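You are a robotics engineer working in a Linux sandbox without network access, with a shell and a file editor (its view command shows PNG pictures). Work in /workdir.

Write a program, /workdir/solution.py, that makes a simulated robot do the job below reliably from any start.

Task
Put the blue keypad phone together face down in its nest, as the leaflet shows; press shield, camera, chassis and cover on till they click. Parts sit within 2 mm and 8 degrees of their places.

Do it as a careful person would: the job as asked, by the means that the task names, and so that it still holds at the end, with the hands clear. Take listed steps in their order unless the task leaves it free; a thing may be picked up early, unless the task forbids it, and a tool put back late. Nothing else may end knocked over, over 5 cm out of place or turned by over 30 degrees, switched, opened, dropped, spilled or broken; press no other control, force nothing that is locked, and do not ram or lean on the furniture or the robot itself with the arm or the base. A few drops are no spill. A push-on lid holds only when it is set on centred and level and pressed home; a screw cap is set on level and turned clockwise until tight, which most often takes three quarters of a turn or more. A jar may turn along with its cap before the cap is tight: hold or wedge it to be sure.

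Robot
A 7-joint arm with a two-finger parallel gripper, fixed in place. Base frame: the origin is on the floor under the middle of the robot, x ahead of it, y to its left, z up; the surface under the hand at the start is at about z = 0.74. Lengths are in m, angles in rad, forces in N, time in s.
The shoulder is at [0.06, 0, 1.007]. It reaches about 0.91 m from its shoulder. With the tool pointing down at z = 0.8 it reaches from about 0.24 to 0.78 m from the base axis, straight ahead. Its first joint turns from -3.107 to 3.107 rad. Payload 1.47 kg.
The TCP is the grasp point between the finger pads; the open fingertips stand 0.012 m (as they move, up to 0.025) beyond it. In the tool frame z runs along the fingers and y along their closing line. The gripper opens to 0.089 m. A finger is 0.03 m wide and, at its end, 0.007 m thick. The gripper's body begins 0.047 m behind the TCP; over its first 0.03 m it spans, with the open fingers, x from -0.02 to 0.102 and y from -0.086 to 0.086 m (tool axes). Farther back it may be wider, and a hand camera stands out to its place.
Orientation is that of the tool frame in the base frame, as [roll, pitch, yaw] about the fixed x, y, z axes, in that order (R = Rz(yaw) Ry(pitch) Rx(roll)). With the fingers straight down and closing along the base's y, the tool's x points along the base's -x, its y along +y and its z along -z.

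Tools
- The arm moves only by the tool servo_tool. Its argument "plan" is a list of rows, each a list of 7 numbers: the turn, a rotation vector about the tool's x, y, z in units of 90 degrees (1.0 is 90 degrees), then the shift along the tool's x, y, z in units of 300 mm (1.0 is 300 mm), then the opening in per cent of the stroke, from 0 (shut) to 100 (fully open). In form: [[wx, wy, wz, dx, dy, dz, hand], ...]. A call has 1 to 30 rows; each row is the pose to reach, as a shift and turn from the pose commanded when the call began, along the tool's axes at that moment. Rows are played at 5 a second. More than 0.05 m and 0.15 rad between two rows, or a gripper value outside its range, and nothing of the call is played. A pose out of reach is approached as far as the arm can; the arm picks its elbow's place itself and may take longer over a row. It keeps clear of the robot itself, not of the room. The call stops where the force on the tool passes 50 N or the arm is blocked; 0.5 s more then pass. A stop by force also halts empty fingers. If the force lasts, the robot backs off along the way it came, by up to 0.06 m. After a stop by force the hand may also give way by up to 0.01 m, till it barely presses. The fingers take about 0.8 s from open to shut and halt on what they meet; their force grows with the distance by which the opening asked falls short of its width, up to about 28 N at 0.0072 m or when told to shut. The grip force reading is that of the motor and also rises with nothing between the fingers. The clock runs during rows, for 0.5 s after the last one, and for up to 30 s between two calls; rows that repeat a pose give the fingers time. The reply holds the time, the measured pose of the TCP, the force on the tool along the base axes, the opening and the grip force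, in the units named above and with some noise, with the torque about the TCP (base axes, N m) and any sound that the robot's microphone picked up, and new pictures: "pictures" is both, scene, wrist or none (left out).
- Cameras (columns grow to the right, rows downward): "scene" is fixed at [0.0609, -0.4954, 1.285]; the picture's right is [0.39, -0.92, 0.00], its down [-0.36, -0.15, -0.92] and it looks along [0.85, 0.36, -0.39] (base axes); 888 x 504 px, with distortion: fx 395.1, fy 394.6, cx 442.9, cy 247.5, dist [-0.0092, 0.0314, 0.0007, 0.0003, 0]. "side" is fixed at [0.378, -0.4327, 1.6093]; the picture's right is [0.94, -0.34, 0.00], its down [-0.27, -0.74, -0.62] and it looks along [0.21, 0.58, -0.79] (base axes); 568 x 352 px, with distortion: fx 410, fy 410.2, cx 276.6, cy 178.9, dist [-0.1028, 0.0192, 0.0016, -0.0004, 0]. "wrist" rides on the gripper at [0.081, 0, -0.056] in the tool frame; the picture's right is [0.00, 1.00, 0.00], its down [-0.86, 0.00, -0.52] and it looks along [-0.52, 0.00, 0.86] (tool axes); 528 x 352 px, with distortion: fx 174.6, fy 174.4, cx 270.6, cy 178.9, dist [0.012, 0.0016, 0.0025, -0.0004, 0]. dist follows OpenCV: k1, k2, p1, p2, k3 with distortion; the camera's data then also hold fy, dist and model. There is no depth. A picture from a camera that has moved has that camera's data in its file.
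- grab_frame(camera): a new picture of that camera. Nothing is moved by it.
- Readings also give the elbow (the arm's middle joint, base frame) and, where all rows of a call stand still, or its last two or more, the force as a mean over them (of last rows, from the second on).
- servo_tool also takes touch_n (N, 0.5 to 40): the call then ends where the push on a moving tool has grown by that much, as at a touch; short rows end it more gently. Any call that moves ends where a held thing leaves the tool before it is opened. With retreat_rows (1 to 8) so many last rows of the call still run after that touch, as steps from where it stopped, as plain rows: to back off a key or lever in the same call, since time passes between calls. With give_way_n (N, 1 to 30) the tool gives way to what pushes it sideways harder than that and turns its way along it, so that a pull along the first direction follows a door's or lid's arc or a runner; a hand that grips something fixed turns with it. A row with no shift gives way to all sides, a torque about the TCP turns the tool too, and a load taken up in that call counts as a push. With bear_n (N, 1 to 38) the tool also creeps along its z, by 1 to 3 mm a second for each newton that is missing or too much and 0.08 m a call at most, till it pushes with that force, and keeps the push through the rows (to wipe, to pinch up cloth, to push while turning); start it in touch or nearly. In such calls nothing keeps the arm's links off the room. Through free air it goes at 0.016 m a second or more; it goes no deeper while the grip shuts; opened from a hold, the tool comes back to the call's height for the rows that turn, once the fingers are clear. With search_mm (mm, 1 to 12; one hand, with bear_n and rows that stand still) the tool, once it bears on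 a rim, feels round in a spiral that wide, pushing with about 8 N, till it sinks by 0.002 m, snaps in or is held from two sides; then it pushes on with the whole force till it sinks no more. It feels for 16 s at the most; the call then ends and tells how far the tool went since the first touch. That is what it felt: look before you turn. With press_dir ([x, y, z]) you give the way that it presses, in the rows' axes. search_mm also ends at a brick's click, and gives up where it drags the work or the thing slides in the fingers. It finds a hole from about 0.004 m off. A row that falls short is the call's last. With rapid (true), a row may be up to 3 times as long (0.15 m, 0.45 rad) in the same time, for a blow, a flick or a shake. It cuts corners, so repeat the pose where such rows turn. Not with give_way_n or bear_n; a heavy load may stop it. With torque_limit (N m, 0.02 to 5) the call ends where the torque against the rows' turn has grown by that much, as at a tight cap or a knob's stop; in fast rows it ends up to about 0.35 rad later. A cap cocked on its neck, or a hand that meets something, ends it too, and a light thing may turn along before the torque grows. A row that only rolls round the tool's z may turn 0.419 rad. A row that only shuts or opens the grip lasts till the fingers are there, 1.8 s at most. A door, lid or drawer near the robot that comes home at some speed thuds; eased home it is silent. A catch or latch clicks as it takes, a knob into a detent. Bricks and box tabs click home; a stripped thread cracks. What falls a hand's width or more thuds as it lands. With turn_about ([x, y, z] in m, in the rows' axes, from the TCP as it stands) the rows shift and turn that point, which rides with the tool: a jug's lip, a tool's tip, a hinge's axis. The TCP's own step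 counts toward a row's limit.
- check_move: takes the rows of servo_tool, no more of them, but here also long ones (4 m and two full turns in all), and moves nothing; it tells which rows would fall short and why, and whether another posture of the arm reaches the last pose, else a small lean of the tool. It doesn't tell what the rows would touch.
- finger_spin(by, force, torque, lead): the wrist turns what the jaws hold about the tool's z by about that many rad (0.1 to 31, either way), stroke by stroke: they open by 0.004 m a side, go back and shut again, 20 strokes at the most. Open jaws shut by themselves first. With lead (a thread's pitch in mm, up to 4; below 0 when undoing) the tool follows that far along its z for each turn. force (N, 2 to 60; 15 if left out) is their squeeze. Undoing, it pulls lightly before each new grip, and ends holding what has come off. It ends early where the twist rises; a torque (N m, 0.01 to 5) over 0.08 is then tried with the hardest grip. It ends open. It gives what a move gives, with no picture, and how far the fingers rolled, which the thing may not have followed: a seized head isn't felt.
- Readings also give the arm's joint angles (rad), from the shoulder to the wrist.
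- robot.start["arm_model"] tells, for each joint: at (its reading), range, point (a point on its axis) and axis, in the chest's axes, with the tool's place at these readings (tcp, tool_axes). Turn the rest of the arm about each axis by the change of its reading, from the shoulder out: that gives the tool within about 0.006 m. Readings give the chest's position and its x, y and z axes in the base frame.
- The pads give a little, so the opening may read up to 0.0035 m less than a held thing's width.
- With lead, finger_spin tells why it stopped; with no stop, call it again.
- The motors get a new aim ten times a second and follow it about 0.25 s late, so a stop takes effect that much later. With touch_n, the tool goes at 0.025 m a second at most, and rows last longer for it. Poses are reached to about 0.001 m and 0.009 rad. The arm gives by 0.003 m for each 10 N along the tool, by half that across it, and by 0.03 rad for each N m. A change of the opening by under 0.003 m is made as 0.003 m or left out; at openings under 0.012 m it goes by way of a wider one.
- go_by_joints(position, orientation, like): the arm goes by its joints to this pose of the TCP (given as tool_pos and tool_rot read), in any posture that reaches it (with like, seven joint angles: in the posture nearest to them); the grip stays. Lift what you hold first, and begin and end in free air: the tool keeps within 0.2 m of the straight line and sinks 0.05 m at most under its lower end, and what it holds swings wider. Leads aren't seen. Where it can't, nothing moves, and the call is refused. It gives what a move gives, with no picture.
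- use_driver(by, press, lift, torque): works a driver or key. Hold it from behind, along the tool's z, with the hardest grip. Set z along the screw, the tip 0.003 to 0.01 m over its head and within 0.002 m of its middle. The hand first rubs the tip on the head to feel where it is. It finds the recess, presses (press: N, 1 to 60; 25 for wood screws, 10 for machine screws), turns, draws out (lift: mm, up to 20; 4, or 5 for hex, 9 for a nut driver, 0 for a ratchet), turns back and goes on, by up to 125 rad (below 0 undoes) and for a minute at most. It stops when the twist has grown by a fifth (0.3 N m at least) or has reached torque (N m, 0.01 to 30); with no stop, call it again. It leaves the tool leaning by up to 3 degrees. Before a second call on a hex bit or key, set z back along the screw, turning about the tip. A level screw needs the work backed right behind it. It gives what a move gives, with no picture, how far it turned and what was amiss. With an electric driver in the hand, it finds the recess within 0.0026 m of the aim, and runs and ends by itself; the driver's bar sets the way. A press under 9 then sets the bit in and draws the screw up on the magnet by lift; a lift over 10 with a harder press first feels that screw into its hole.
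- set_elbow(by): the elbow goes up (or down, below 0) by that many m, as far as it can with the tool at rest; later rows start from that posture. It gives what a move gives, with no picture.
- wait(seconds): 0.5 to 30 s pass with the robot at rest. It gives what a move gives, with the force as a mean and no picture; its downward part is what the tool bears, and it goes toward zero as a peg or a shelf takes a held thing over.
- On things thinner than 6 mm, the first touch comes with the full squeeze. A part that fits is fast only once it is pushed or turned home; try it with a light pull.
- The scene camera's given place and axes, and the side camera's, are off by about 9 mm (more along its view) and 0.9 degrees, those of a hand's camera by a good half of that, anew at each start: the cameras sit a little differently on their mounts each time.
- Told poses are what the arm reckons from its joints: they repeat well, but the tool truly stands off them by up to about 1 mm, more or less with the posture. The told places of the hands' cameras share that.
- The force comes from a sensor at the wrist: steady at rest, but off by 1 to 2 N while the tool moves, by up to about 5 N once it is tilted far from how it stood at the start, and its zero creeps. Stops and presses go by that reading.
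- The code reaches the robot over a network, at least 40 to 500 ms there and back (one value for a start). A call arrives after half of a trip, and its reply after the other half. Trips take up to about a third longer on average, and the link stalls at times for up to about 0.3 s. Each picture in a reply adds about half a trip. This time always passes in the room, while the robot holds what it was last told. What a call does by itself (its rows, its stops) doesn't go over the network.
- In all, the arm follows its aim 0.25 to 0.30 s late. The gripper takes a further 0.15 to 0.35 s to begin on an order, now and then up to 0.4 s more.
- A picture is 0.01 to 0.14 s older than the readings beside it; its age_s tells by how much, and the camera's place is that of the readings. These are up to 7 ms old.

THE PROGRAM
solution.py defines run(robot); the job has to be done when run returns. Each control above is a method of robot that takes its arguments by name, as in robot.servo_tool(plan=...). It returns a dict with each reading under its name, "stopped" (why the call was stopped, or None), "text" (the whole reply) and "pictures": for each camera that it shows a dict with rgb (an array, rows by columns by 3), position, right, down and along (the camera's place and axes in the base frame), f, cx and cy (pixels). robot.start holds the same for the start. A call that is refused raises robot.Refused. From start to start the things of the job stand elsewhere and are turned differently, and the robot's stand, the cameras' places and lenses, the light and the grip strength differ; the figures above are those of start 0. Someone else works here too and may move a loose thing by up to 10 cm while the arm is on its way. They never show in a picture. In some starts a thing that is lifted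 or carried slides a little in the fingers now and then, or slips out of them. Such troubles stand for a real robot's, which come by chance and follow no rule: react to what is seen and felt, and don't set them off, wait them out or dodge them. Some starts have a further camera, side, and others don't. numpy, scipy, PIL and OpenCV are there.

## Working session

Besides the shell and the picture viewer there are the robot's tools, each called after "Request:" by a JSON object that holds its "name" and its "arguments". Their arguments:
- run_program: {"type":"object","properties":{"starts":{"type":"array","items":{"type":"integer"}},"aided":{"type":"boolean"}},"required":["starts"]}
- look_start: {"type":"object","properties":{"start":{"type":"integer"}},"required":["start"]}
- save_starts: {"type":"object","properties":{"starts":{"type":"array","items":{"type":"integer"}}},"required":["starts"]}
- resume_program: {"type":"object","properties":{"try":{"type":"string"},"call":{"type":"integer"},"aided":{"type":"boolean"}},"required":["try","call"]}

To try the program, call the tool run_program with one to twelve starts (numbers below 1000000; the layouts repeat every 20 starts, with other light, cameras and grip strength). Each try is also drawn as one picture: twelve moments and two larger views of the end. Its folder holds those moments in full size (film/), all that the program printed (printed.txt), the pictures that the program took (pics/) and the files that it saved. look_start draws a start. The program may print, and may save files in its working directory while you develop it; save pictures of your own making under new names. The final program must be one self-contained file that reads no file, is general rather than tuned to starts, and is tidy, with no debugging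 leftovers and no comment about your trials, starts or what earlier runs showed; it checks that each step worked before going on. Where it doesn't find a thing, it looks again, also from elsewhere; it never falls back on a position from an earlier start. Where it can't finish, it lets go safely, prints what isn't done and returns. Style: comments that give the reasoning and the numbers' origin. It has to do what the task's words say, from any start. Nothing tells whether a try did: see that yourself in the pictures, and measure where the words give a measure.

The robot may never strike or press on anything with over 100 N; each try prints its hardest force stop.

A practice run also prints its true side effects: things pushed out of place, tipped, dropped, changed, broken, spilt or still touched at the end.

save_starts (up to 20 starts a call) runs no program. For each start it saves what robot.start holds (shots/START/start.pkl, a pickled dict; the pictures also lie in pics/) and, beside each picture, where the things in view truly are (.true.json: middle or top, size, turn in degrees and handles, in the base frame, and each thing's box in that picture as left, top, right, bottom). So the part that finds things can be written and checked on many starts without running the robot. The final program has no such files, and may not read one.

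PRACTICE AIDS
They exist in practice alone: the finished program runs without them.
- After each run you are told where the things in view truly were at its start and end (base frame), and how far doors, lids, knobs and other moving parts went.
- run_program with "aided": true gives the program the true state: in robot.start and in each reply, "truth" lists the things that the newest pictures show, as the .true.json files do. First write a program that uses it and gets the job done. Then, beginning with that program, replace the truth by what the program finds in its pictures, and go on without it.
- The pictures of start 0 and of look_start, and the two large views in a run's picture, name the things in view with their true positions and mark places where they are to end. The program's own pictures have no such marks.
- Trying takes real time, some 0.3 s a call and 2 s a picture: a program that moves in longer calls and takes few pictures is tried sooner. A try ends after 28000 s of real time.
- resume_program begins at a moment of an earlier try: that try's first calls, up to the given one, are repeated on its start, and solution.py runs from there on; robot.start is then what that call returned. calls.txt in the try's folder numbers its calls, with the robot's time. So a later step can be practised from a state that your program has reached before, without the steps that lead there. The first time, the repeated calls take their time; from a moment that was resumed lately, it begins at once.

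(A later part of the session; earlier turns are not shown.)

```bash
cd /workdir && cat src/g_job.py
```

```text
# ---------------------------------------------------------------------------------------------
# The job
# ---------------------------------------------------------------------------------------------

NEST_FLOOR = 754.0      # roughly, 14 mm over the table; it is then felt
REST, ON_MAT, ON_TABLE, ON_PHONE = -1.0, -8.0, -14.0, 6.0       # heights from the nest's floor

# Viewpoints in the nest's frame that take in the rests to its left and right.
STATION = [(-215, 80), (-215, -10), (-215, -100), (215, -100), (215, -10), (215, 80)]

# Looks at the nest: the hand's turn, lean and height, and the point under the camera. The turned
# ones tell the camera's place from the nest's; those from far aside tell its turn.
NEST_VIEWS = [(0, 0.3, 85, 0, 15), (0, 0.3, 70, 120, 10), (0, 0.3, 70, -120, 10),
              (1.4, 0, 55, -15, 0), (-1.4, 0, 55, 15, 0), (0, 0.45, 36, 0, 0), (0, 0, 35, 0, 60)]

Load = namedtuple('Load', 'grip held')          # held: the part's pose in the tool's frame


class Unfinished(Exception):
    """The job can't be brought to its end."""


class Assembly:
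    def __init__(self, robot):
        self.arm = Arm(robot)
        self.nest = pose(z=NEST_FLOOR)
        self.placed = {}        # poses of what sits in the nest
        self.spots = {}         # where each loose part was last seen
        self.seat = None        # where the part in hand is to go
        self.load = None        # what the hand holds
        self.back = 125.0       # how far behind the nest's middle the table is known to be free
        self.levels = [0.0]     # how much higher than drawn the seated parts have felt

    # --- getting about

    def travel(self, T, opening=None, **options):
        """To T, crossing with the fingertips 7 mm over the finished phone, the highest thing here."""
        A, height = self.arm.aim, self.nest[2, 3] + 24
        stops = [raised(P, height) for P in (A, T) if raised(P, height)[2, 3] > P[2, 3] + 1]
        self.arm.go(*(stops if distance(A, T) > 8 else []), T, opening=opening, **options)

    def within_reach(self, T, point, most=0.3):
        """The tool pose T, tipped outward about `point` as far as the arm needs."""
        pivot = pose(*point, yaw_of(self.nest))
        for tilt in np.arange(0, most + 0.01, 0.03):
            P = pivot @ twist([0, 0, 0, tilt, 0, 0]) @ inv(pivot) @ T
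            if reachable(P):
                break
        return P

    def over(self, point, H, height):
        """The tool, turned like H, with its camera straight over `point` and its tips `height` up."""
        T = H.copy()
        T[:2, 3] = point[:2] - (T[:3, :3] @ (self.arm.mount @ self.arm.mount_error)[:3, 3])[:2]
        T[2, 3] = point[2]
        return raised(self.within_reach(raised(T, point[2] + height), point), point[2] + height)

    def roomy(self, T):
        """The camera's housing must clear the side wall, and the leaflet, which leans back by 25
        degrees."""
        housing = box((self.arm.mount[0, 3] + 25,), (-20, 20), (-47,))
        x, y, z = apply(inv(self.nest) @ T, housing).T
        return (y < self.back + 0.47 * (z - ON_TABLE)).all() and (x > -405).all()

    def top_view(self, name, T, grip, opening=None, ahead=0.0):
        """A picture from straight over a part, or over its seat. Taking both alike cancels most of
        what error is left in the camera's place. The lens sees only 14 degrees ahead of straight
        down, so it goes toward a long part's far end. With no grip to go by, it looks outward."""
        H = T @ grip.tool if grip else hand(bearing(T), 0.3)
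        ahead = max(ahead, PARTS[name].size[1] / 2 - 18 if grip else 0) * unit(yaw_of(H))
        level = max(T[2, 3], self.nest[2, 3] + REST)
        self.travel(self.over((*(T[:2, 3] + ahead), level), H, 26), opening)
        return self.arm.look()

    # --- the nest

    def find_nest(self):
        """Looks ahead and to both sides from close by the robot, where there is surely room. The
        nest's top end is the one away from the robot."""
        arm = self.arm
        arm.go_by_joints(pose(400, 60, 1020) @ hand(0.4, 0.75))
        for height in (1020, 1100):
            for heading in (0.4, 1.1, -0.3, 1.8, -1.0):
                arm.go(pose(400, 60, height) @ hand(heading, 0.75), opening=STROKE)
                view = arm.look(margin=6)
                T = self.sight_nest(view, pose(*(SHOULDER[:2] + 500 * unit(heading)), NEST_FLOOR), 500, np.pi)
                if T is not None:
                    turn = 0 if T[:2, 1] @ unit(bearing(T)) > 0 else np.pi
                    self.nest = pose(*T[:2, 3], NEST_FLOOR, yaw_of(T) + turn)
                    # Looking round may have twisted the upper arm; this sets the elbow upright.
                    arm.go_by_joints(pose(*(SHOULDER[:2] + 520 * unit(bearing(T))), 900) @ hand(bearing(T)))
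                    return
        raise Unfinished('the nest is not in sight')

    @staticmethod
    def sight_nest(view, around, radius, turn):
        """The nest scores over 0.55, other things on the bench about 0.3 at most."""
        for T in [P for _, P in search(view, NEST, TABLE, around, radius, turn)] + [around]:
            f = fit([view], NEST, T, TABLE, spread=(20, 20, 20, 1e-4, 1e-4, 0.3), coarse=7)
            log('  nest?', f.score, f.seen, f.pose)
            if f.score * f.seen > 0.48:
                return f.pose
        return None

    def calibrate(self):
        """The hand camera sits up to 20 mm and a degree off its told place. Looks at the nest from
        all sides and a touch on its floor give that error and the nest's pose together."""
        arm, looks = self.arm, []
        for turn, lean, height, x, y in NEST_VIEWS:
            for higher in (0, 30, 60):
                H = self.nest @ hand(Q + turn, lean)
                self.travel(self.over(apply(self.nest, (x, y, 0)), H, height + higher))
                view = arm.look(margin=6)
                T = self.sight_nest(view, self.nest, 40, 0.15)
                if T is not None:
                    looks.append((view, fit([view], NEST, T, TABLE, spread=FREE, coarse=0)))
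                    self.adjust(looks, NEST_FLOOR)
                    break
        if len(looks) < len(NEST_VIEWS) - 1:
            raise Unfinished('the nest is not seen well enough')
        floors = []
        for heading in (Q, 0):
            self.travel(above(self.nest, tip(0) + 8) @ hand(heading), opening=0)
            arm.grip(0)
            floors.append(arm.sound_height(16))
            arm.rise(8)
        if None in floors:
            raise Unfinished('no floor is felt in the nest')
        self.adjust(looks, np.mean(floors))
        log('X', D(np.eye(4), arm.mount_error), 'nest', self.nest, np.array(floors), 'res', np.array([np.linalg.norm(D(v.told @ arm.mount_error @ inv(v.camera) @ f.pose, self.nest)[:3]) for v, f in looks]))

    def adjust(self, looks, floor):
        """The camera's error and the nest's pose that agree best with the looks taken so far."""
        arm_noise = np.diag([0.15, 0.15, 0.15, 1e-3, 1e-3, 1e-3]) ** 2
        terms = [(view.told, inv(view.camera) @ f.pose, np.linalg.cholesky(inv(inv(f.info) + arm_noise)).T)
                 for view, f in looks]
        scale = np.array([8, 8, 8, 0.015, 0.015, 0.015, 8, 8, 0.015])

        def misses(p):
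            T = pose(p[6], p[7], floor, p[8])
            return np.concatenate([W @ untwist(inv(told @ twist(p[:6]) @ sight) @ T) for told, sight, W in terms]
                                  + [(p / scale)[:6]])

        guess = [*untwist(self.arm.mount_error), *self.nest[:2, 3], yaw_of(self.nest)]
        p = least_squares(misses, guess, loss='soft_l1', f_scale=2, x_scale=scale).x
        self.arm.mount_error = twist(p[:6])
        self.nest = pose(p[6], p[7], floor, p[8])

    # --- finding parts

    def look_round(self, points, height):
        """Pictures from over the given points of the nest's frame."""
        views = []
        for x, y in points:
            self.travel(self.over(apply(self.nest, (x, y, 0)), self.nest @ hand(Q, 0.3), height), STROKE)
            views.append(self.arm.look())
        return views

    def scene(self, name, T):
        """The ground's colour at T, and the other things there."""
        if distance(T, self.nest) > 100:
            return MAT if T[2, 3] > self.nest[2, 3] + ON_MAT - 1.5 else TABLE, []
        return TABLE, [(NEST, self.nest)] + [(seated(n), P) for n, P in self.placed.items() if n != name]

    def matches(self, name, view, around, radius, turn, ground=MAT):
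        """Poses of the part near `around`, each with its likeness: the mean of the search's score,
        which weighs hue, and the fit's, which weighs shape. From close by, true parts reach 0.6
        and look-alikes 0.5 at most."""
        solids, found = DRAWINGS[name], []
        for score, T in search(view, solids, ground, around, radius, min(turn, TURN_SEEN.get(name, turn))):
            if score > 0.25:
                f = fit([view], solids, T, *self.scene(name, T), spread_for(name, FLAT))
                found.append(((score + f.score * f.seen) / 2, name, f.pose))
        return found

    def scan(self, name, views, level, yaw, turn):
        """Matches anywhere in the pictures. Only what lies on the phone can be in the nest."""
        ground, found = {ON_TABLE: TABLE, ON_PHONE: GREEN}.get(level, MAT), []
        for view in views:
            around = pose(*view.camera[:2, 3], self.nest[2, 3] + level, yaw)
            found += self.matches(name, view, around, 1.2 * (view.camera[2, 3] - around[2, 3]), turn, ground)
        return [m for m in found if covers(NEST, self.nest, m[2]) == (level == ON_PHONE)]

    def survey(self, height):
        """Finds the loose parts on their rests. The likeliest match claims its place first, so a
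        detail of one part is not taken for another. Gives the pictures."""
        views, spots = self.look_round(STATION, height), {}
        found = [m for name in PARTS if name not in self.placed for m in
                 self.scan(name, views, REST, yaw_of(self.nest) + (Q if name == 'cover' else 0), 0.5)]
        for likeness, name, T in sorted(found, key=lambda m: -m[0]):
            if likeness > 0.48 and name not in spots and is_free(name, T, spots):
                spots[name] = T
                log('  spot', name, likeness, apply(inv(self.nest), T[:3, 3])[:2], T, truth(name), 'next', max([0] + [m[0] for m in found if m[1] == name and distance(m[2], T) > 10]))
        # The round motor is taken to lie like its neighbour.
        if 'motor' in spots:
            spots['motor'][:3, :3] = spots.get('torch', self.nest)[:3, :3]
        self.spots.update(spots)
        # The leaflet stands at least 70 mm behind the last row of parts.
        self.back = max([self.back] + [(inv(self.nest) @ T)[1, 3] + 70 for T in spots.values()])
        return views

    def strays(self, name, views):
        """The three likeliest places of a part that has left its rest, turned any way."""
        others = {n: T for n, T in self.spots.items() if n not in self.placed}
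        found = [m for level in (REST, ON_MAT, ON_TABLE, ON_PHONE)
                 for m in self.scan(name, views, level, yaw_of(self.spots[name]), np.pi)]
        places = []
        for likeness, _, T in sorted(found, key=lambda m: -m[0]):
            if likeness > 0.4 and is_free(name, T, others) and all(distance(T, P) > 8 for P in places):
                places.append(T)
                log('  stray', name, likeness, apply(inv(self.nest), T[:3, 3]), T, truth(name))
        return places[:3]

    def guesses(self, name):
        """Where to look for a part: where it was, round that, and then all over the station."""
        yield self.spots[name]
        x, y = np.clip((inv(self.nest) @ self.spots[name])[:2, 3], (-300, -300), (400, self.back - 50))
        yield from self.strays(name, self.look_round([(x, y + 20)], 60))
        for height in (42, 110):
            views = self.survey(height) + self.look_round([(0, 80), (0, -100)], height)
            yield self.spots[name]
            yield from self.strays(name, views)

    def locate(self, name):
        """The part's pose, and a picture from over it."""
        for T in self.guesses(name):
            x, y = (inv(self.nest) @ T)[:2, 3]
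            if not (-370 < x < 430 and -270 < y < self.back - 40):
                continue
            view = self.top_view(name, T, self.plan_grip(name, T), min(STROKE, PARTS[name].size[0] + 14))
            found = self.matches(name, view, T, 12, 0.3, self.scene(name, T)[0])
            likeness, _, T = max(found, key=lambda m: m[0], default=(0, name, T))
            log('==', name, likeness, T, truth(name))
            show(f'{name}_a', [view], [(DRAWINGS[name], T)])
            if likeness > 0.52:
                self.spots[name] = T
                return T, view
        raise Unfinished(f'the {name} is not in sight')

    def seat_view(self, name, grip):
        """Over the phone's bare lower end the picture would hold too little to go by, so it is
        taken no farther down than 20 mm from the middle. A hand that leans far would hide the phone."""
        if np.linalg.norm(tilt_of(grip.tool)) > 0.3:
            grip = grip_on(name, 0.3, 0)
        return self.top_view(name, self.seat, grip, STROKE if is_long(name) else 60, -20 - PARTS[name].seat[1])

    def follow(self, name, view, extra=()):
        """Follows the phone, which shifts in its nest, and sets the part's seat by it. A small seat
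        is then set by the bare carrier, since the loose parts in it have some play. That fit has
        less to go by, and is not kept."""
        carrier = PARTS[name].carrier
        if carrier == 'nest':
            return
        shell, whole = self.placed['shell'], []
        for n, P in self.placed.items():
            M = inv(shell) @ P
            whole += [s._replace(outlines=[o @ M[:2, :2].T + M[:2, 3] for o in s.outlines],
                                 z0=s.z0 + M[2, 3], z1=s.z1 + M[2, 3]) for s in seated(n)]
        f = fit([view], whole, shell, TABLE, [(NEST, self.nest), *extra], NUDGED, 1.5)
        log('  whole', f.score, f.seen, D(shell, f.pose)[[0, 1, 5]], 'in nest', D(self.nest, f.pose)[[0, 1, 5]])
        if f.score < 0.25:
            return
        self.placed = {n: f.pose @ inv(shell) @ P for n, P in self.placed.items()}
        self.seat = self.seat_of(name)
        T, bare = self.placed[carrier], deepcopy(view)
        loose = [(seated(n), P) for n, P in self.placed.items() if is_after(n, carrier) and not is_long(n)]
        for solids, P in [*loose, *extra]:
            corners = corners_of(solids)
            bare.hide(P, corners + np.sign(corners) * (0.7, 0.7, 0))
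        if is_long(name) and carrier == 'shell':
            # Only its rim shows now, between dark gaps of unknown width; its colour marks it out.
            bare.hue = BLUISH
        ground, others = self.scene(carrier, T)
        f = fit([bare], seated(carrier), T, ground, [*others, *extra], NUDGED, 0)
< truncated lines 276-294 >
...:
                log('grip', name, lean, shift, skew)
                return grip
        return None

    def close_on(self, name, T, grip, top):
        """Brings the open fingers round the part, and gives its pose. A second look from half way,
        before their shadow falls on it, gives its height if it is off its rest."""
        arm, part, solids = self.arm, PARTS[name], DRAWINGS[name]
        halfway = raised(T @ grip.tool, self.nest[2, 3] + 25)
        halfway[:2, 3] = (halfway[:2, 3] + arm.aim[:2, 3]) / 2
        self.travel(halfway, min(STROKE, grip.width + 12))
        slant = arm.look()
        f = fit([top, slant], solids, T, *self.scene(name, T), spread_for(name, LEVEL), 4)
        score = compare(slant, solids, f.pose, *self.scene(name, T), 0.7)[2]
        log('  located', f.score, score, D(T, f.pose), truth(name))
        show(f'{name}_b', [slant], [(solids, f.pose)])
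        if score < 0.1:
            raise Hitch(f'the {name} is not where it was')
        if score > 0.4 and abs(f.pose[2, 3] - T[2, 3]) > 3:
            T = self.spots[name] = f.pose
        goal = T @ grip.tool
        if covers(NEST, self.nest, T) and 'board' in self.placed:
            # Lower down, the fingers would take hold of a fence and lift the board.
            goal = above(goal, max(0, self.nest[2, 3] + 7.1 - toe_height(goal, grip.width)))
        self.travel(above(goal, 9), step=15)
        if arm.feel(9, force=3, step=2.3):
            # Off its rest the fingers meet the ground, and grip what stands over that.
            goal = above(goal, max(0, arm.tool[2, 3] - goal[2, 3] + 0.3))
            log('  !! ground', toe_height(goal, grip.width) - T[2, 3])
            if toe_height(goal, grip.width) > T[2, 3] + part.size[2] - 0.5:
                raise Hitch(f'the fingers do not get round the {name}')
        arm.land(goal, 0.45, 5)
        return T

    def swing(self, name, T, top):
        """A long part that lies across the arm's way is out of reach for a square grip. Fingers that
        close on it askew turn it on its rails till it is square to them, and so within reach."""
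        arm = self.arm
        off = wrap(bearing(T) - yaw_of(T) - Q, np.pi)
        grip = self.plan_grip(name, T, np.sign(off) * np.arange(0.3, 0.65, 0.1))
        if grip is None or not is_long(name):
            raise Unfinished(f'the {name} is out of reach')
        T = self.close_on(name, T, grip, top)
        arm.grip(PARTS[name].size[0] - SQUEEZE)
        log('  skew grip', np.degrees(off), arm.opening, arm.reply['grip_force'], arm.force)
        arm.grip(min(STROKE, grip.width + 12))
        arm.go(above(arm.aim, 20), step=5)
        turned = T @ pose(yaw=wrap(heading_of(grip.tool) - Q))
        for _, P in search(arm.look(), DRAWINGS[name], MAT, turned, 30, 0.6, 1):
            self.spots[name] = P
        log('  swung', turned, self.spots[name], truth(name))

    def pick(self, name, T, grip, top):
        arm = self.arm
        T = self.close_on(name, T, grip, top)
        arm.grip(grip.width - SQUEEZE)
        log('  gripped', arm.opening, arm.reply['grip_force'], arm.force, arm.miss(T @ grip.tool, 50))
        if not arm.holds() or arm.opening > grip.width + 2:
            raise Hitch(f'the {name} is not gripped as it should be')
        # The pads centre the part and square it; along them it stays where it lay.
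        view = arm.look(grip.width, 0.5)
        x, _, z, _, pitch, _ = untwist(inv(T @ grip.tool) @ view.tool)
        self.load = Load(grip, inv(grip.tool @ twist([x, 0, z, 0, pitch, 0])))
        log('  in grip', truth(name), view.tool @ self.load.held)
        show(f'{name}_c', [view], [(DRAWINGS[name], view.tool @ self.load.held)])
        arm.go(above(arm.aim, 10), step=3)

    def place(self, name):
        """The fingers reach below the part, so it is let go with their tips 1 mm over the phone, and
        slides down between them. That also leaves a push fit free to follow its lead-in; held
        fast, it would jerk the phone into line and make the loose parts hop."""
        arm, part, (grip, held) = self.arm, PARTS[name], self.load
        goal, seat = self.hand_at_seat(name, held), self.seat[2, 3]
        foot = apply(goal @ held, corners_of(DRAWINGS[name][:1]) * (1, 1, 0))[:, 2].min()
        hover = above(goal, 1.0 + seat + max(part.rim - foot, part.deck - toe_height(goal, grip.width)))
        self.travel(above(hover, 4), step=20)
        arm.land(hover, 0.2, max(part.size) / 2)
        log('  hover', arm.miss(goal, max(part.size) / 2), arm.force)
        if not arm.holds():
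            raise Hitch(f'the {name} slipped out')
        log('  before release', arm.tool @ held, arm.opening, arm.reply['grip_force'])
        # Fingers that leave at speed fling a light part, so they first only come clear of it.
        arm.grip(grip.width + 1.5)
        self.load, self.spots[name] = None, self.seat
        arm.grip(grip.width + 5)
        arm.go(above(arm.aim, 8), step=3)

    # --- seating

    def inspect(self, name, grip):
        """Where the part lies, measured against its carrier in one picture."""
        solids = seated(name)
        view = self.seat_view(name, grip)
        T = above(self.seat, PROUD if name in PUSH_FITS else 0)
        ground, others = self.scene(name, T)
        f = fit([view], solids, T, ground, others, spread_for(name, FLAT), 1.5)
        if f.score < 0.6:
            near = [fit([view], solids, P, ground, others, spread_for(name, FLAT), 1.5) for _, P in
                    search(view, DRAWINGS[name], GREEN, T, 10, min(0.3, TURN_SEEN.get(name, 1)), 2)]
            f = max([f, *near], key=lambda f: f.score)
        show(f'{name}_f', [view], [(solids, f.pose)])
        log('  !! low score' if f.score < 0.4 else '  score', f.score, D(T, f.pose))
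        if f.score < 0.3:
            raise Hitch(f'the {name} is not seen in its seat')
        if not is_long(name):
            self.follow(name, view, [(solids, f.pose)])
        log('  RESULT', f.score, D(self.seat, f.pose)[[0, 1, 5]], misfit(name, self.seat, f.pose), truth(name))
        self.spots[name] = above(f.pose, self.seat[2, 3] - f.pose[2, 3])
        return self.spots[name]

    def pat(self, name, point):
        """Sets the shut fingers on a point of the part; gives how much higher it stands than drawn.
        Fingers that have to tip for reach are set down by their lower edge."""
        arm = self.arm
        heading, half = (Q, FINGER) if name == 'camera' else (0, 7)
        P = point @ pose(z=tip(0)) @ hand(heading)
        if not reachable(P):
            P = self.within_reach(point @ pose(0, half - 2, tip(0)) @ hand(heading), point[:3, 3])
        self.travel(above(P, 9), 0)
        arm.grip(0)
        arm.land(above(P, 4), 0.5, 1)
        height = arm.sound_height(8)
        if height is None:
            raise Hitch(f'the {name} is not felt in its seat')
        log('  PAT', height - point[2, 3], np.median(self.levels), arm.force)
        return height - point[2, 3]

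    def rub(self, name, T):
        """Draws a part that rides on its fence toward its seat under the fingers. The fence stops
        it, so the fingers go 1 mm farther, which the arm's play takes up."""
        arm = self.arm
        shift, turn = self.seat[:3, 3] - T[:3, 3], wrap(yaw_of(self.seat) - yaw_of(T))
        shift *= 1 + 1 / max(np.linalg.norm(shift), 0.3)
        log('  !! rub', shift, np.degrees(turn))
        arm.play([pose(*(t * shift)) @ T @ pose(yaw=t * turn) @ inv(T) @ arm.aim
                  for t in (*np.linspace(0, 1, 8), 1, 1)], bear_n=3)

    def skim(self, name, T, choice):
        """A rubber pad clings to the shell and can't be rubbed along. So the slanted end of the shut
        fingers skims in over its raised edge, at the height of a pad that is home, and pushes it
        only till it drops in. `choice` counts down from the edge that stands out most."""
        arm, (w, h, top) = self.arm, PARTS[name].size
        strokes = []
        for way, depth, width in ((0, w, h), (Q, h, w), (2 * Q, w, h), (-Q, h, w)):
            aside = max(width / 2 - 8, 0)
            edges = [T @ pose(yaw=way) @ pose(-depth / 2, y) for y in (-aside, aside)]
            out, E = max(((-depth / 2 - (inv(self.seat @ pose(yaw=way)) @ E)[0, 3], E) for E in edges), key=lambda e: e[0])
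            P = (E @ pose(-1.2, 0, top + 0.1 + np.median(self.levels)) @ twist([0, 0, 0, 0, -0.35, 0])
                 @ pose(FINGER, 0, tip(0)) @ hand(0 if 0 <= way <= Q else 2 * Q))
            log('    edge', np.degrees(way), out, reachable(P))
            if reachable(P):
                strokes.append((out, E[:3, 0], P))
        out, way, P = sorted(strokes, key=lambda s: -s[0])[choice % len(strokes)]
        log('  !! skim', out, way)
        self.travel(above(P, 6), 0)
        arm.land(above(P, 2), 0.25, 1)
        arm.go(P, pose(*((out + 4) * way)) @ P, step=0.7)
        log('   skimmed', arm.force, arm.miss(arm.aim, 1))
        arm.rise(8)

    def press(self, name):
        """Presses harder step by step till the click. The arm gives outward under load and would
        drag the part, so each step also eases off the sideways force."""
        arm = self.arm
        heard, z, last = arm.clicks, arm.tool[2, 3], 3
        for force in (8, 13, 18, 23, 28, 33, 38):
            side = 0.15 * arm.force[:2] - 0.07 * (force - last) * unit(bearing(arm.aim))
            arm.play([pose(*(side * k / 3)) @ arm.aim for k in (1, 2, 3, 3)],
                     bear_n=force, press_dir=(-arm.aim[2, :3]).tolist())
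            last = force
            log('  press', force, arm.tool[2, 3] - z, arm.force)
            if arm.clicks > heard:
                break
        log('  CLICK', arm.clicks > heard)

    def settle(self, name, grip, clicks):
        """Looks and feels that the part is in its seat, and clicks it home if it is a push fit. A
        fence leaves a part 0.8 mm of play and holds it 1.3 mm up if it rides on it."""
        arm = self.arm
        for attempt in range(8):
            T = self.inspect(name, grip)
            off = misfit(name, self.seat, T)
            if off > (RUBBED if attempt < 4 else NEAR):
                raise Hitch(f'the {name} lies beside its seat')
            proud = PROUD if name in PUSH_FITS and arm.clicks == clicks else 0
            height = max(self.pat(name, T @ pose(*point)) for point in PARTS[name].pats) - proud
            if height < np.median(self.levels) - 2:
                raise Hitch(f'the {name} is not felt in its seat')
            # A part that a rub does not move and that lies low is in, and only seen amiss. The
            # ends of a long push fit are seen only to 2 mm or so, but its click tells the truth.
            allowed = 1.3 + min(attempt, 3) * (0.6 if is_long(name) else 0.3)
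            if proud and is_long(name) and attempt % 2 == 0:
                allowed = 3.0
            home = height < np.median(self.levels) + (0.65 if attempt < 3 else 0.8) and off < allowed
            if home and proud:
                self.press(name)
            elif not home and name not in KEY_PADS:
                self.rub(name, T)
            arm.rise(8)
            if not home and name in KEY_PADS:
                self.skim(name, T, 0 if off > 1.2 else attempt % 3)
            if home and (name not in PUSH_FITS or arm.clicks > clicks):
                # The touch may have pushed it the last of the way.
                self.placed[name] = T if is_long(name) or off < 0.7 else self.inspect(name, grip)
                self.levels.append(height)
                return
        raise Unfinished(f'the {name} does not go home')

    # --- the steps in order

    def back_off(self, name):
        """After a hitch: up and a little back, and on with the part if it is still in the hand."""
        arm = self.arm
        if self.load and not arm.holds():
            T = arm.tool @ self.load.held
            self.load, self.spots[name] = None, pose(*T[:2, 3], self.nest[2, 3] + REST, yaw_of(T))
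        if not self.load and arm.holds():
            arm.grip(min(STROKE, arm.opening + 8))
        self.retreat(25)

    def retreat(self, by):
        arm = self.arm
        arm.rise(20)
        arm.play(arm.line(arm.aim, pose(*(-by * unit(bearing(arm.aim))), by) @ arm.aim, 20))

    def seat_of(self, name):
        return self.placed.get(PARTS[name].carrier, self.nest) @ pose(*PARTS[name].seat)

    def recheck(self, name):
        """Looks that fitting its neighbours has not knocked a part out of its seat."""
        self.seat = self.seat_of(name)
        del self.placed[name]
        log('## recheck', name)
        with suppress(Hitch):
            T = self.inspect(name, grip_on(name, 0, 0))
            if misfit(name, self.seat, T) < 1.6:
                self.placed[name] = T
                return
        log('  !! recheck failed', name)
        self.install(name)

    def install(self, name):
        self.seat, clicks = self.seat_of(name), self.arm.clicks
        for attempt in range(8):
            try:
                if self.load is None:
                    grip = self.plan_grip(name, self.spots[name]) or grip_on(name, 0, 0)
                    if name != 'shell' and distance(self.spots[name], self.nest) > 100:
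                        self.follow(name, self.seat_view(name, grip))
                    T, top = self.locate(name)
                    if misfit(name, self.seat, T) > (NEAR if attempt else RUBBED):
                        grip = self.plan_grip(name, T)
                        if grip is None:
                            self.swing(name, T, top)
                            continue
                        self.pick(name, T, grip, top)
                if self.load:
                    grip = self.load.grip
                    self.place(name)
                return self.settle(name, grip, clicks)
            except Hitch as why:
                print(f'{name}: {why}; trying again')
                log('  !! Hitch', why, truth(name))
                self.back_off(name)
        raise Unfinished(f'the {name} would not go into its seat')

    def run(self):
        self.find_nest()
        self.calibrate()
        self.spots = dict.fromkeys(PARTS, self.nest @ pose(0, -150, REST))
        self.survey(42)
        for name in PARTS:
            for hidden in HIDES.get(name, ()):
                self.recheck(hidden)
            self.install(name)

    def withdraw(self):
        """Lets go just over what lies under the hand, and goes up and back toward the robot."""
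        arm = self.arm
        arm.aim = arm.tool
        if arm.holds():
            arm.feel(45, step=3)
            arm.grip(min(STROKE, arm.opening + 8))
        self.retreat(80)


def run(robot):
    job = Assembly(robot)
    try:
        job.run()
    except (Unfinished, Hitch, robot.Refused) as why:
        print(f'Not done: {why}. Still to be fitted:', ', '.join(n for n in PARTS if n not in job.placed))
    job.withdraw()
```

```bash
cd /workdir && sed -n 270,300p src/g_job.py; cat src/a_head.py src/b_shapes.py src/e_arm.py src/f_parts.py
```

```text
            bare.hide(P, corners + np.sign(corners) * (0.7, 0.7, 0))
        if is_long(name) and carrier == 'shell':
            # Only its rim shows now, between dark gaps of unknown width; its colour marks it out.
            bare.hue = BLUISH
        ground, others = self.scene(carrier, T)
        f = fit([bare], seated(carrier), T, ground, [*others, *extra], NUDGED, 0)
        log('  carrier', f.score, f.seen, D(T, f.pose)[[0, 1, 5]])
        if f.score > 0.45:
            self.seat = f.pose @ pose(*PARTS[name].seat)

    # --- picking and placing

    def hand_at_seat(self, name, held):
        """A hand that is turned sideways gains no reach by leaning. It may tip, part and all, by
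        up to 12 degrees: 2 mm across these small parts."""
        return self.within_reach(self.seat @ inv(held), self.seat[:3, 3], 0.21 if PARTS[name].turn else 0)

    def plan_grip(self, name, T, skews=(0.0,)):
        """The most upright grip that the arm reaches both at T and at the seat. It stays near the
        middle, since the rails under a long part stick out from 33 mm on."""
        options = [(0, PARTS[name].shift), (0, -10)] + [(lean, 0) for lean in np.arange(0.15, 0.8, 0.1)]
        for _, lean, shift, skew in sorted((lean + abs(shift) / 150 + abs(skew), lean, shift, skew)
                                           for lean, shift in options for skew in skews):
            grip = grip_on(name, lean, shift, skew)
            if all(reachable(P) and self.roomy(P) for P in (T @ grip.tool, self.hand_at_seat(name, inv(grip.tool)))):
                log('grip', name, lean, shift, skew)
                return grip
        return None

    def close_on(self, name, T, grip, top):
        """Brings the open fingers round the part, and gives its pose. A second look from half way,
from collections import namedtuple
from contextlib import suppress
from copy import deepcopy

import cv2
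import numpy as np
from scipy.optimize import least_squares
from scipy.spatial.transform import Rotation


# ---------------------------------------------------------------------------------------------
# Poses: 4 x 4 matrices, lengths in mm
# ---------------------------------------------------------------------------------------------

def pose(x=0.0, y=0.0, z=0.0, yaw=0.0):
    T = np.eye(4)
    T[:2, :2] = [[np.cos(yaw), -np.sin(yaw)], [np.sin(yaw), np.cos(yaw)]]
    T[:3, 3] = x, y, z
    return T


def twist(v):
    """The pose of a shift v[:3] and a rotation vector v[3:]."""
    T = pose(*v[:3])
    T[:3, :3] = Rotation.from_rotvec(v[3:]).as_matrix()
    return T


def untwist(T):
    return np.r_[T[:3, 3], Rotation.from_matrix(T[:3, :3]).as_rotvec()]


def inv(T):
    return np.linalg.inv(T)


def apply(T, points):
    return np.asarray(points, float) @ T[:3, :3].T + T[:3, 3]


def yaw_of(T):
    return np.arctan2(T[1, 0], T[0, 0])


def wrap(angle, period=2 * np.pi):
    return (angle + period / 2) % period - period / 2


def unit(angle):
    return np.array([np.cos(angle), np.sin(angle)])


# ---------------------------------------------------------------------------------------------
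# Drawings of the things: upright prisms and flat prints
# ---------------------------------------------------------------------------------------------

Solid = namedtuple('Solid', 'outlines z0 z1 top sides')


def rect(w, h, x=0.0, y=0.0, r=0.0):
    """Counter-clockwise outline of a rectangle about (x, y) with corner radius r."""
    arc = np.linspace(0, np.pi / 2, 6) if r else [0.0]
    corners = [(1, 1), (-1, 1), (-1, -1), (1, -1)]
    return np.array([np.array([x + i * (w / 2 - r), y + j * (h / 2 - r)])
                     + r * unit(a + k * np.pi / 2) for k, (i, j) in enumerate(corners) for a in arc])


def disc(d, x=0.0, y=0.0):
    return rect(d, d, x, y, d / 2)


def arrow(w, h, x, y):
    """A triangle that points along +y from its base at y."""
    return np.array([[x - w / 2, y], [x + w / 2, y], [x, y + h]])


def dim(colour, by):
    return tuple(int(by * c) for c in colour)


def prism(outline, z0, z1, top, side=None, holes=()):
    """The walls of holes get less light than the outer ones."""
    side = side or dim(top, 0.8)
    return Solid([outline] + [hole[::-1] for hole in holes], z0, z1, top,
                 [side] + [dim(side, 0.5)] * len(holes))


def flat(outline, z, colour):
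    return prism(outline, z, z, colour)

# ---------------------------------------------------------------------------------------------
# The arm
# ---------------------------------------------------------------------------------------------

SHOULDER = np.array([60.0, 0.0, 1007.0])
STROKE = 88.8       # mm between the open fingers
FINGER = 15.0       # half of a finger's width


def hand(heading, lean=0.0):
    """The tool pointing down with its camera toward `heading`; a lean tips the fingers that way."""
    return pose(yaw=heading) @ twist([0, 0, 0, 0, -lean, 0]) @ np.diag([1.0, -1, -1, 1])


def tip(opening):
    """How far the fingertips stand beyond the TCP: they swing on links of 55 mm."""
    return np.sqrt(55 ** 2 - (opening / 2 - 9) ** 2) - 29.85


def above(T, height):
    return pose(z=height) @ T


def box(x, y, z):
    return [(a, b, c) for a in x for b in y for c in z]


def toe_height(T, opening):
    """The height of the lowest corner of the fingertips, which are 7 mm thick."""
    side = opening / 2 + 7
    return apply(T, box((-FINGER, FINGER), (-side, side), (tip(opening),)))[:, 2].min()


def raised(T, height):
    """The tool pose T, lifted if need be to have the fingertips at `height` whatever the opening."""
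    return above(T, max(0, height - toe_height(T, 18)))


def bearing(T):
    return np.arctan2(T[1, 3] - SHOULDER[1], T[0, 3] - SHOULDER[0])


def tilt_of(T):
    """The level rotation vector that takes straight down into the tool's z."""
    return np.cross([0, 0, -1], T[:3, 2]) / np.sinc(np.arccos(min(-T[2, 2], 1)) / np.pi)


def heading_of(T):
    return yaw_of(twist([0, 0, 0, *-tilt_of(T)]) @ T)


def wrist_turn(T):
    """About the last joint's angle: the camera's heading, counted from straight outward."""
    return wrap(heading_of(T) - bearing(T))


def reachable(T):
    """The wrist sits 267 mm behind the TCP and 76 mm off its axis, at most 647 mm from the shoulder;
    7 mm of that are kept in hand. The last joint stops at 3.05 rad."""
    x, y, z = apply(inv(T), SHOULDER)
    return np.hypot(np.hypot(x, y) - 76, z + 267) < 640 and abs(wrist_turn(T)) < 2.8


class Hitch(Exception):
    """A step went wrong, and may be tried again."""


class Arm:
    """Moves in base coordinates. Rows count from the pose last commanded, which is kept in `aim`."""

    def __init__(self, robot):
        self.robot = robot
        self.clicks = 0
        self.read(robot.start)
        self.aim, self.asked = self.tool, self.opening
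        self.mount = None               # the hand camera's told pose in the tool frame
        self.mount_error = np.eye(4)    # its true pose in the told one

    def read(self, reply):
        self.reply = reply
        self.tool = pose(*(1000 * np.array(reply['tool_pos'], float)))
        self.tool[:3, :3] = Rotation.from_euler('xyz', reply['tool_rot']).as_matrix()
        self.opening = 1000 * reply['opening']
        self.force = np.array(reply['contact_force'], float)
        # A push fit that comes out again pops.
        text = reply.get('text', '')
        self.clicks += text.count('snap') + text.count('click') - text.count('pop')

    def play(self, poses, **options):
        """Runs through poses, five a second; tells whether nothing stopped it."""
        for first in range(0, len(poses), 30):
            chunk = poses[first:first + 30]
            steps = [untwist(inv(self.aim) @ T) for T in chunk]
            percent = float(np.clip(100 * self.asked / STROKE, 0, 100))
            plan = [[*(s[3:] / (np.pi / 2)).tolist(), *(s[:3] / 300).tolist(), percent] for s in steps]
            self.read(self.robot.servo_tool(plan=plan, **options))
            if self.reply['stopped'] or 'out of reach' in self.reply['text']:
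                self.aim = self.tool
                return False
            self.aim = chunk[-1]
        return True

    @staticmethod
    def line(A, B, step):
        """Poses from A to B, `step` mm apart at most and eased at both ends. The hand turns by way
        of straight outward, since the last joint can't pass the opposite heading."""
        turn = wrist_turn(B) - wrist_turn(A) + wrap(bearing(B) - bearing(A))
        start = np.r_[A[:3, 3], tilt_of(A)]
        change = np.r_[B[:3, 3], tilt_of(B)] - start
        rows = max(np.linalg.norm(change[:3]) / step, (abs(turn) + np.linalg.norm(change[3:])) / 0.13)
        count = int(np.ceil(rows)) + 2 if rows > 1 else 1
        speeds = [min(k + 1, count - k, 3) for k in range(count)]
        return [twist(start + t * change) @ hand(heading_of(A) + t * turn)
                for t in np.cumsum(speeds) / np.sum(speeds)]

    def go(self, *stops, step=25.0, opening=None, **options):
        """Goes through the given poses in straight lines and comes to rest."""
        if opening is not None:
            self.asked = opening
        poses = [self.aim]
        for T in stops:
            poses += self.line(poses[-1], T, step)
        if not self.play(poses[1:] + poses[-1:], **options):
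            raise Hitch(self.reply['stopped'] or 'out of reach')

    def go_by_joints(self, T):
        """To T with the elbow up and the last joint near the middle of its range."""
        rpy = Rotation.from_matrix(T[:3, :3]).as_euler('xyz')
        self.read(self.robot.go_by_joints(position=(T[:3, 3] / 1000).tolist(), orientation=rpy.tolist(),
                                          like=[float(bearing(T)), 0.1, 0, 1.8, 0, 1.4, 0]))
        self.aim = self.tool

    def rise(self, height):
        """Straight up from a touch. Under load the pose commanded lies beyond the one read, by
        0.35 mm a newton, so the aim is taken anew in free air."""
        self.aim = self.tool
        poses = self.line(self.aim, above(self.aim, height + 0.35 * max(self.force[2], 0)), 3)
        self.play(poses + poses[-1:])
        self.aim = self.tool

    def grip(self, opening):
        self.asked = opening
        self.play([self.aim] * 5)

    def holds(self):
        """Empty fingers get to within 0.7 mm of the opening asked."""
        return self.opening > self.asked + 1.8

    def miss(self, T, lever):
        """How far off T the fingertips are: along x, y and z, and by the turn at `lever` mm."""
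        point = (0, 0, tip(self.opening))
        shift = apply(self.tool, point) - apply(T, point)
        return np.r_[shift, lever * untwist(self.tool @ inv(T))[5]]

    def land(self, T, within, lever, tries=24):
        """Comes to rest about `within` mm from T. The joints move in steps worth 0.5 to 1 mm, which
        leaves a scatter of 0.3 mm, so the hand hops anew till its reading is good."""
        for k in range(tries):
            miss = np.abs(self.miss(T, lever))
            if max(*(miss[:2] + 0.5 * miss[3]), miss[2] / 2) < within * (1 + k / 16):
                return True
            self.aim = self.aim @ twist(0.6 * untwist(inv(self.aim) @ self.tool))
            if not self.play([above(T, 3), above(T, 3), above(T, 1), T, T]):
                return False
        return False

    def feel(self, depth, force=2.0, step=1.0):
        """Sinks by `depth` mm at most, till the push has grown by `force`; tells whether it has."""
        count = int(np.ceil(depth / step))
        return not self.play([above(self.aim, -depth * (k + 1) / count) for k in range(count)],
                             touch_n=force)

    def sound_height(self, depth):
        """The height of what the fingertips meet within `depth` mm, or None. A stop may leave them
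        a joint's step clear of it, so they go down again, by 1 mm or about 2.5 N."""
        if not self.feel(depth):
            return None
        self.play([above(self.aim, -1)] * 2)
        return toe_height(self.tool, self.opening)

    def look(self, width=0.0, margin=1.0):
        """A picture from the hand, less what its fingers hide when they hold a thing of `width`."""
        view = View(self.robot.grab_frame(camera='wrist')['pictures']['wrist'])
        if self.mount is None:
            self.mount = inv(self.tool) @ view.told
        view.tool = view.told @ inv(self.mount)
        view.camera = view.told @ self.mount_error
        y, z, m = max(self.opening, width) / 2, tip(self.opening), margin
        for side in (1, -1):
            pad = box((-FINGER - m, FINGER + m), (side * (y - m), side * (y + 7 + m)), (z - 45, z + m))
            rib = box((-8 - m, 8 + m), (side * (y + 6), side * (y + 14 + m)), (z - 45, z - 9 + m))
            link = box((-18 - m, 18 + m), (side * (y + 4 - m), side * (y + 20 + m)), (z - 45, z - 38 + m))
            for body in (pad, rib, link + box((-18, 18), (side * 6, side * 88), (-60, -50))):
                view.hide(view.tool, body)
        view.hide(view.tool, box((-22, 22 + m), (-50, 50), (-70, -45 + m)))
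        return view

# ---------------------------------------------------------------------------------------------
# The parts in the leaflet's order, and how to hold them
# ---------------------------------------------------------------------------------------------

Q = np.pi / 2

# size: width, length and height.      seat: its place in its carrier's frame, clicked home.
# turn, shift: the hand's heading off the part's y, and its offset that way, which keep the fingers
#     off what already sits round the seat.
# rim, deck: how high over the seat its fence stands, and what lies under the fingers there.
# pats: where shut fingers meet this part and no other.
Part = namedtuple('Part', 'size carrier seat turn shift rim deck pats')
PARTS = {
    'shell':      Part((54, 120, 5.8), 'nest', (0, 0, 0), 0, 0, 3.6, 0, [(0, 25, 1.2)]),
    'menu pad':   Part((42, 15, 4), 'shell', (0, -5.5, 0), 0, 0, 1.2, 5.8, [(0, 0, 3.9)]),
    'number pad': Part((42, 39, 4), 'shell', (0, -33, 0), 0, 0, 1.2, 5.8, [(0, 0, 3.9)]),
    'earpiece':   Part((16, 7, 3), 'shell', (0, 51.3, 1.2), 0, -10, 1.5, 1.5, [(0, -2.5, 2.7)]),
    'screen':     Part((41, 41, 3), 'shell', (0, 25, 1.2), 0, 0, 1.5, 4.6, [(0, 0, 2.7)]),
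    'board':      Part((48, 114, 1), 'shell', (0, 0, 4.2), 0, 0, 1.6, 1.6, [(0, 47.3, 2.3), (0, -27, 1)]),
    'camera':     Part((9, 9, 5), 'board', (0, 47.3, 1), 0, -8, 1.4, 1.4, [(0, 0, 4.2)]),
    'shield':     Part((30, 16, 3), 'board', (0, 27.2, 1), 0, 0, 1.4, 1.4, [(0, 0, 3)]),
    'motor':      Part((10, 10, 4), 'board', (-15.1, 47.3, 1), -Q, -7, 1.4, 3, [(-10, 0, 3.4)]),
    'torch':      Part((10, 8, 5), 'board', (15.1, 47.3, 1), Q, -7, 1.4, 3, [(10, 0, 4.2)]),
    'SIM':        Part((25, 15, 1), 'board', (0, -9, 1), 0, 0, 1.5, 1.5, [(0, 0, 1.3)]),
    'speaker':    Part((22, 15, 4), 'board', (0, -46.3, 1), 0, 0, 1.4, 1.4, [(0, 0, 4.1)]),
    'chassis':    Part((54, 120, 7.5), 'shell', (0, 0, 3.6), 0, 0, 2.2, -0.8, [(0, 4, 4.5)]),
    'battery':    Part((34, 50, 5), 'chassis', (0, -9.2, 4.9), 0, 0, 2.7, 2.7, [(0, 0, 5.2)]),
    'cover':      Part((54, 120, 6), 'chassis', (0, 0, 5.4), 0, 0, 2.1, 0.5, [(0, 0, 6)]),
}
KEY_PADS = ('menu pad', 'number pad')
PUSH_FITS = ('camera', 'shield', 'chassis', 'cover')
# The loose parts that a long one hides, but for the last one set in, which no later step disturbs.
HIDES = {'board': ('menu pad', 'number pad', 'earpiece'), 'chassis': ('motor', 'torch', 'SIM')}
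PROUD = 1.1             # a push fit stands this much higher till it has clicked
DEPTH = 4.0             # the fingertips reach this far under a part, as its pedestal is 7 mm tall; a
                        # shallow grip would let it out at the least slide
RUBBED = 8.0            # a part this near its seat is rubbed in; one farther off is picked up anew
NEAR = 2.5              # nearer than this, picking it up anew would gain nothing
SQUEEZE = 3.5           # asking for this much under a part's width grips it with about 18 N

# Parts that look the same after a share of a turn are taken to have turned as little as may be.
TURN_SEEN = {'motor': 0, 'camera': Q / 2, 'earpiece': Q, 'shield': Q, 'torch': Q, 'speaker': Q}

Grip = namedtuple('Grip', 'tool width')         # the tool's pose in the part's frame; the opening


def is_long(name):
    return PARTS[name].size[1] > 100


def is_after(name, other):
    return list(PARTS).index(name) > list(PARTS).index(other)


def grip_on(name, lean, shift, skew=0.0):
    """A grip across the part. A leaning finger dips only its near corner, the toe; that goes 5 mm
    short of the point to be held."""
    part = PARTS[name]
    toe, across = 5.0 if lean else FINGER, part.size[1 if part.turn else 0]
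    held = pose(*(shift * unit(Q + part.turn)), toe * np.sin(lean) - DEPTH)
    return Grip(held @ hand(Q + part.turn + skew, lean) @ pose(FINGER - toe, 0, -tip(across)),
                across / np.cos(skew) + 2 * toe * abs(np.tan(skew)))


def seated(name):
    """The drawing of a part with the dark gap that rings it in its seat."""
    if name in ('shell', 'chassis', 'cover'):
        return DRAWINGS[name]
    w, h, _ = PARTS[name].size
    gap = rect(w + 1.6, h + 1.6, r=5 if name in ('motor', 'board') else 0)
    return [flat(gap, 0.1, (30, 30, 30)), *DRAWINGS[name]]


def spread_for(name, spread):
    """The motor is round: pictures tell nothing of its turn."""
    return spread[:5] + (1e-4,) if name == 'motor' else spread


def distance(A, B):
    return np.linalg.norm(A[:2, 3] - B[:2, 3])


def covers(solids, P, T):
    """Whether the middle of T lies within the outline of a drawing at P."""
    return bool((np.abs((inv(P) @ T)[:2, 3]) < solids[0].outlines[0].max(0) + 2).all())


def is_free(name, T, spots):
    """Whether the part could lie at T, with the others at their spots."""
    return not any(covers(DRAWINGS[n], P, T) or covers(DRAWINGS[name], T, P)
                   for n, P in spots.items() if n != name)


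def misfit(name, A, B):
    """How far a corner of the part is carried, along x or y, from the pose A to the pose B."""
    w, h, _ = PARTS[name].size
    corners = box((-w / 2, w / 2), (-h / 2, h / 2), (0,))
    return np.abs(apply(inv(A) @ B, corners) - corners)[:, :2].max()
```

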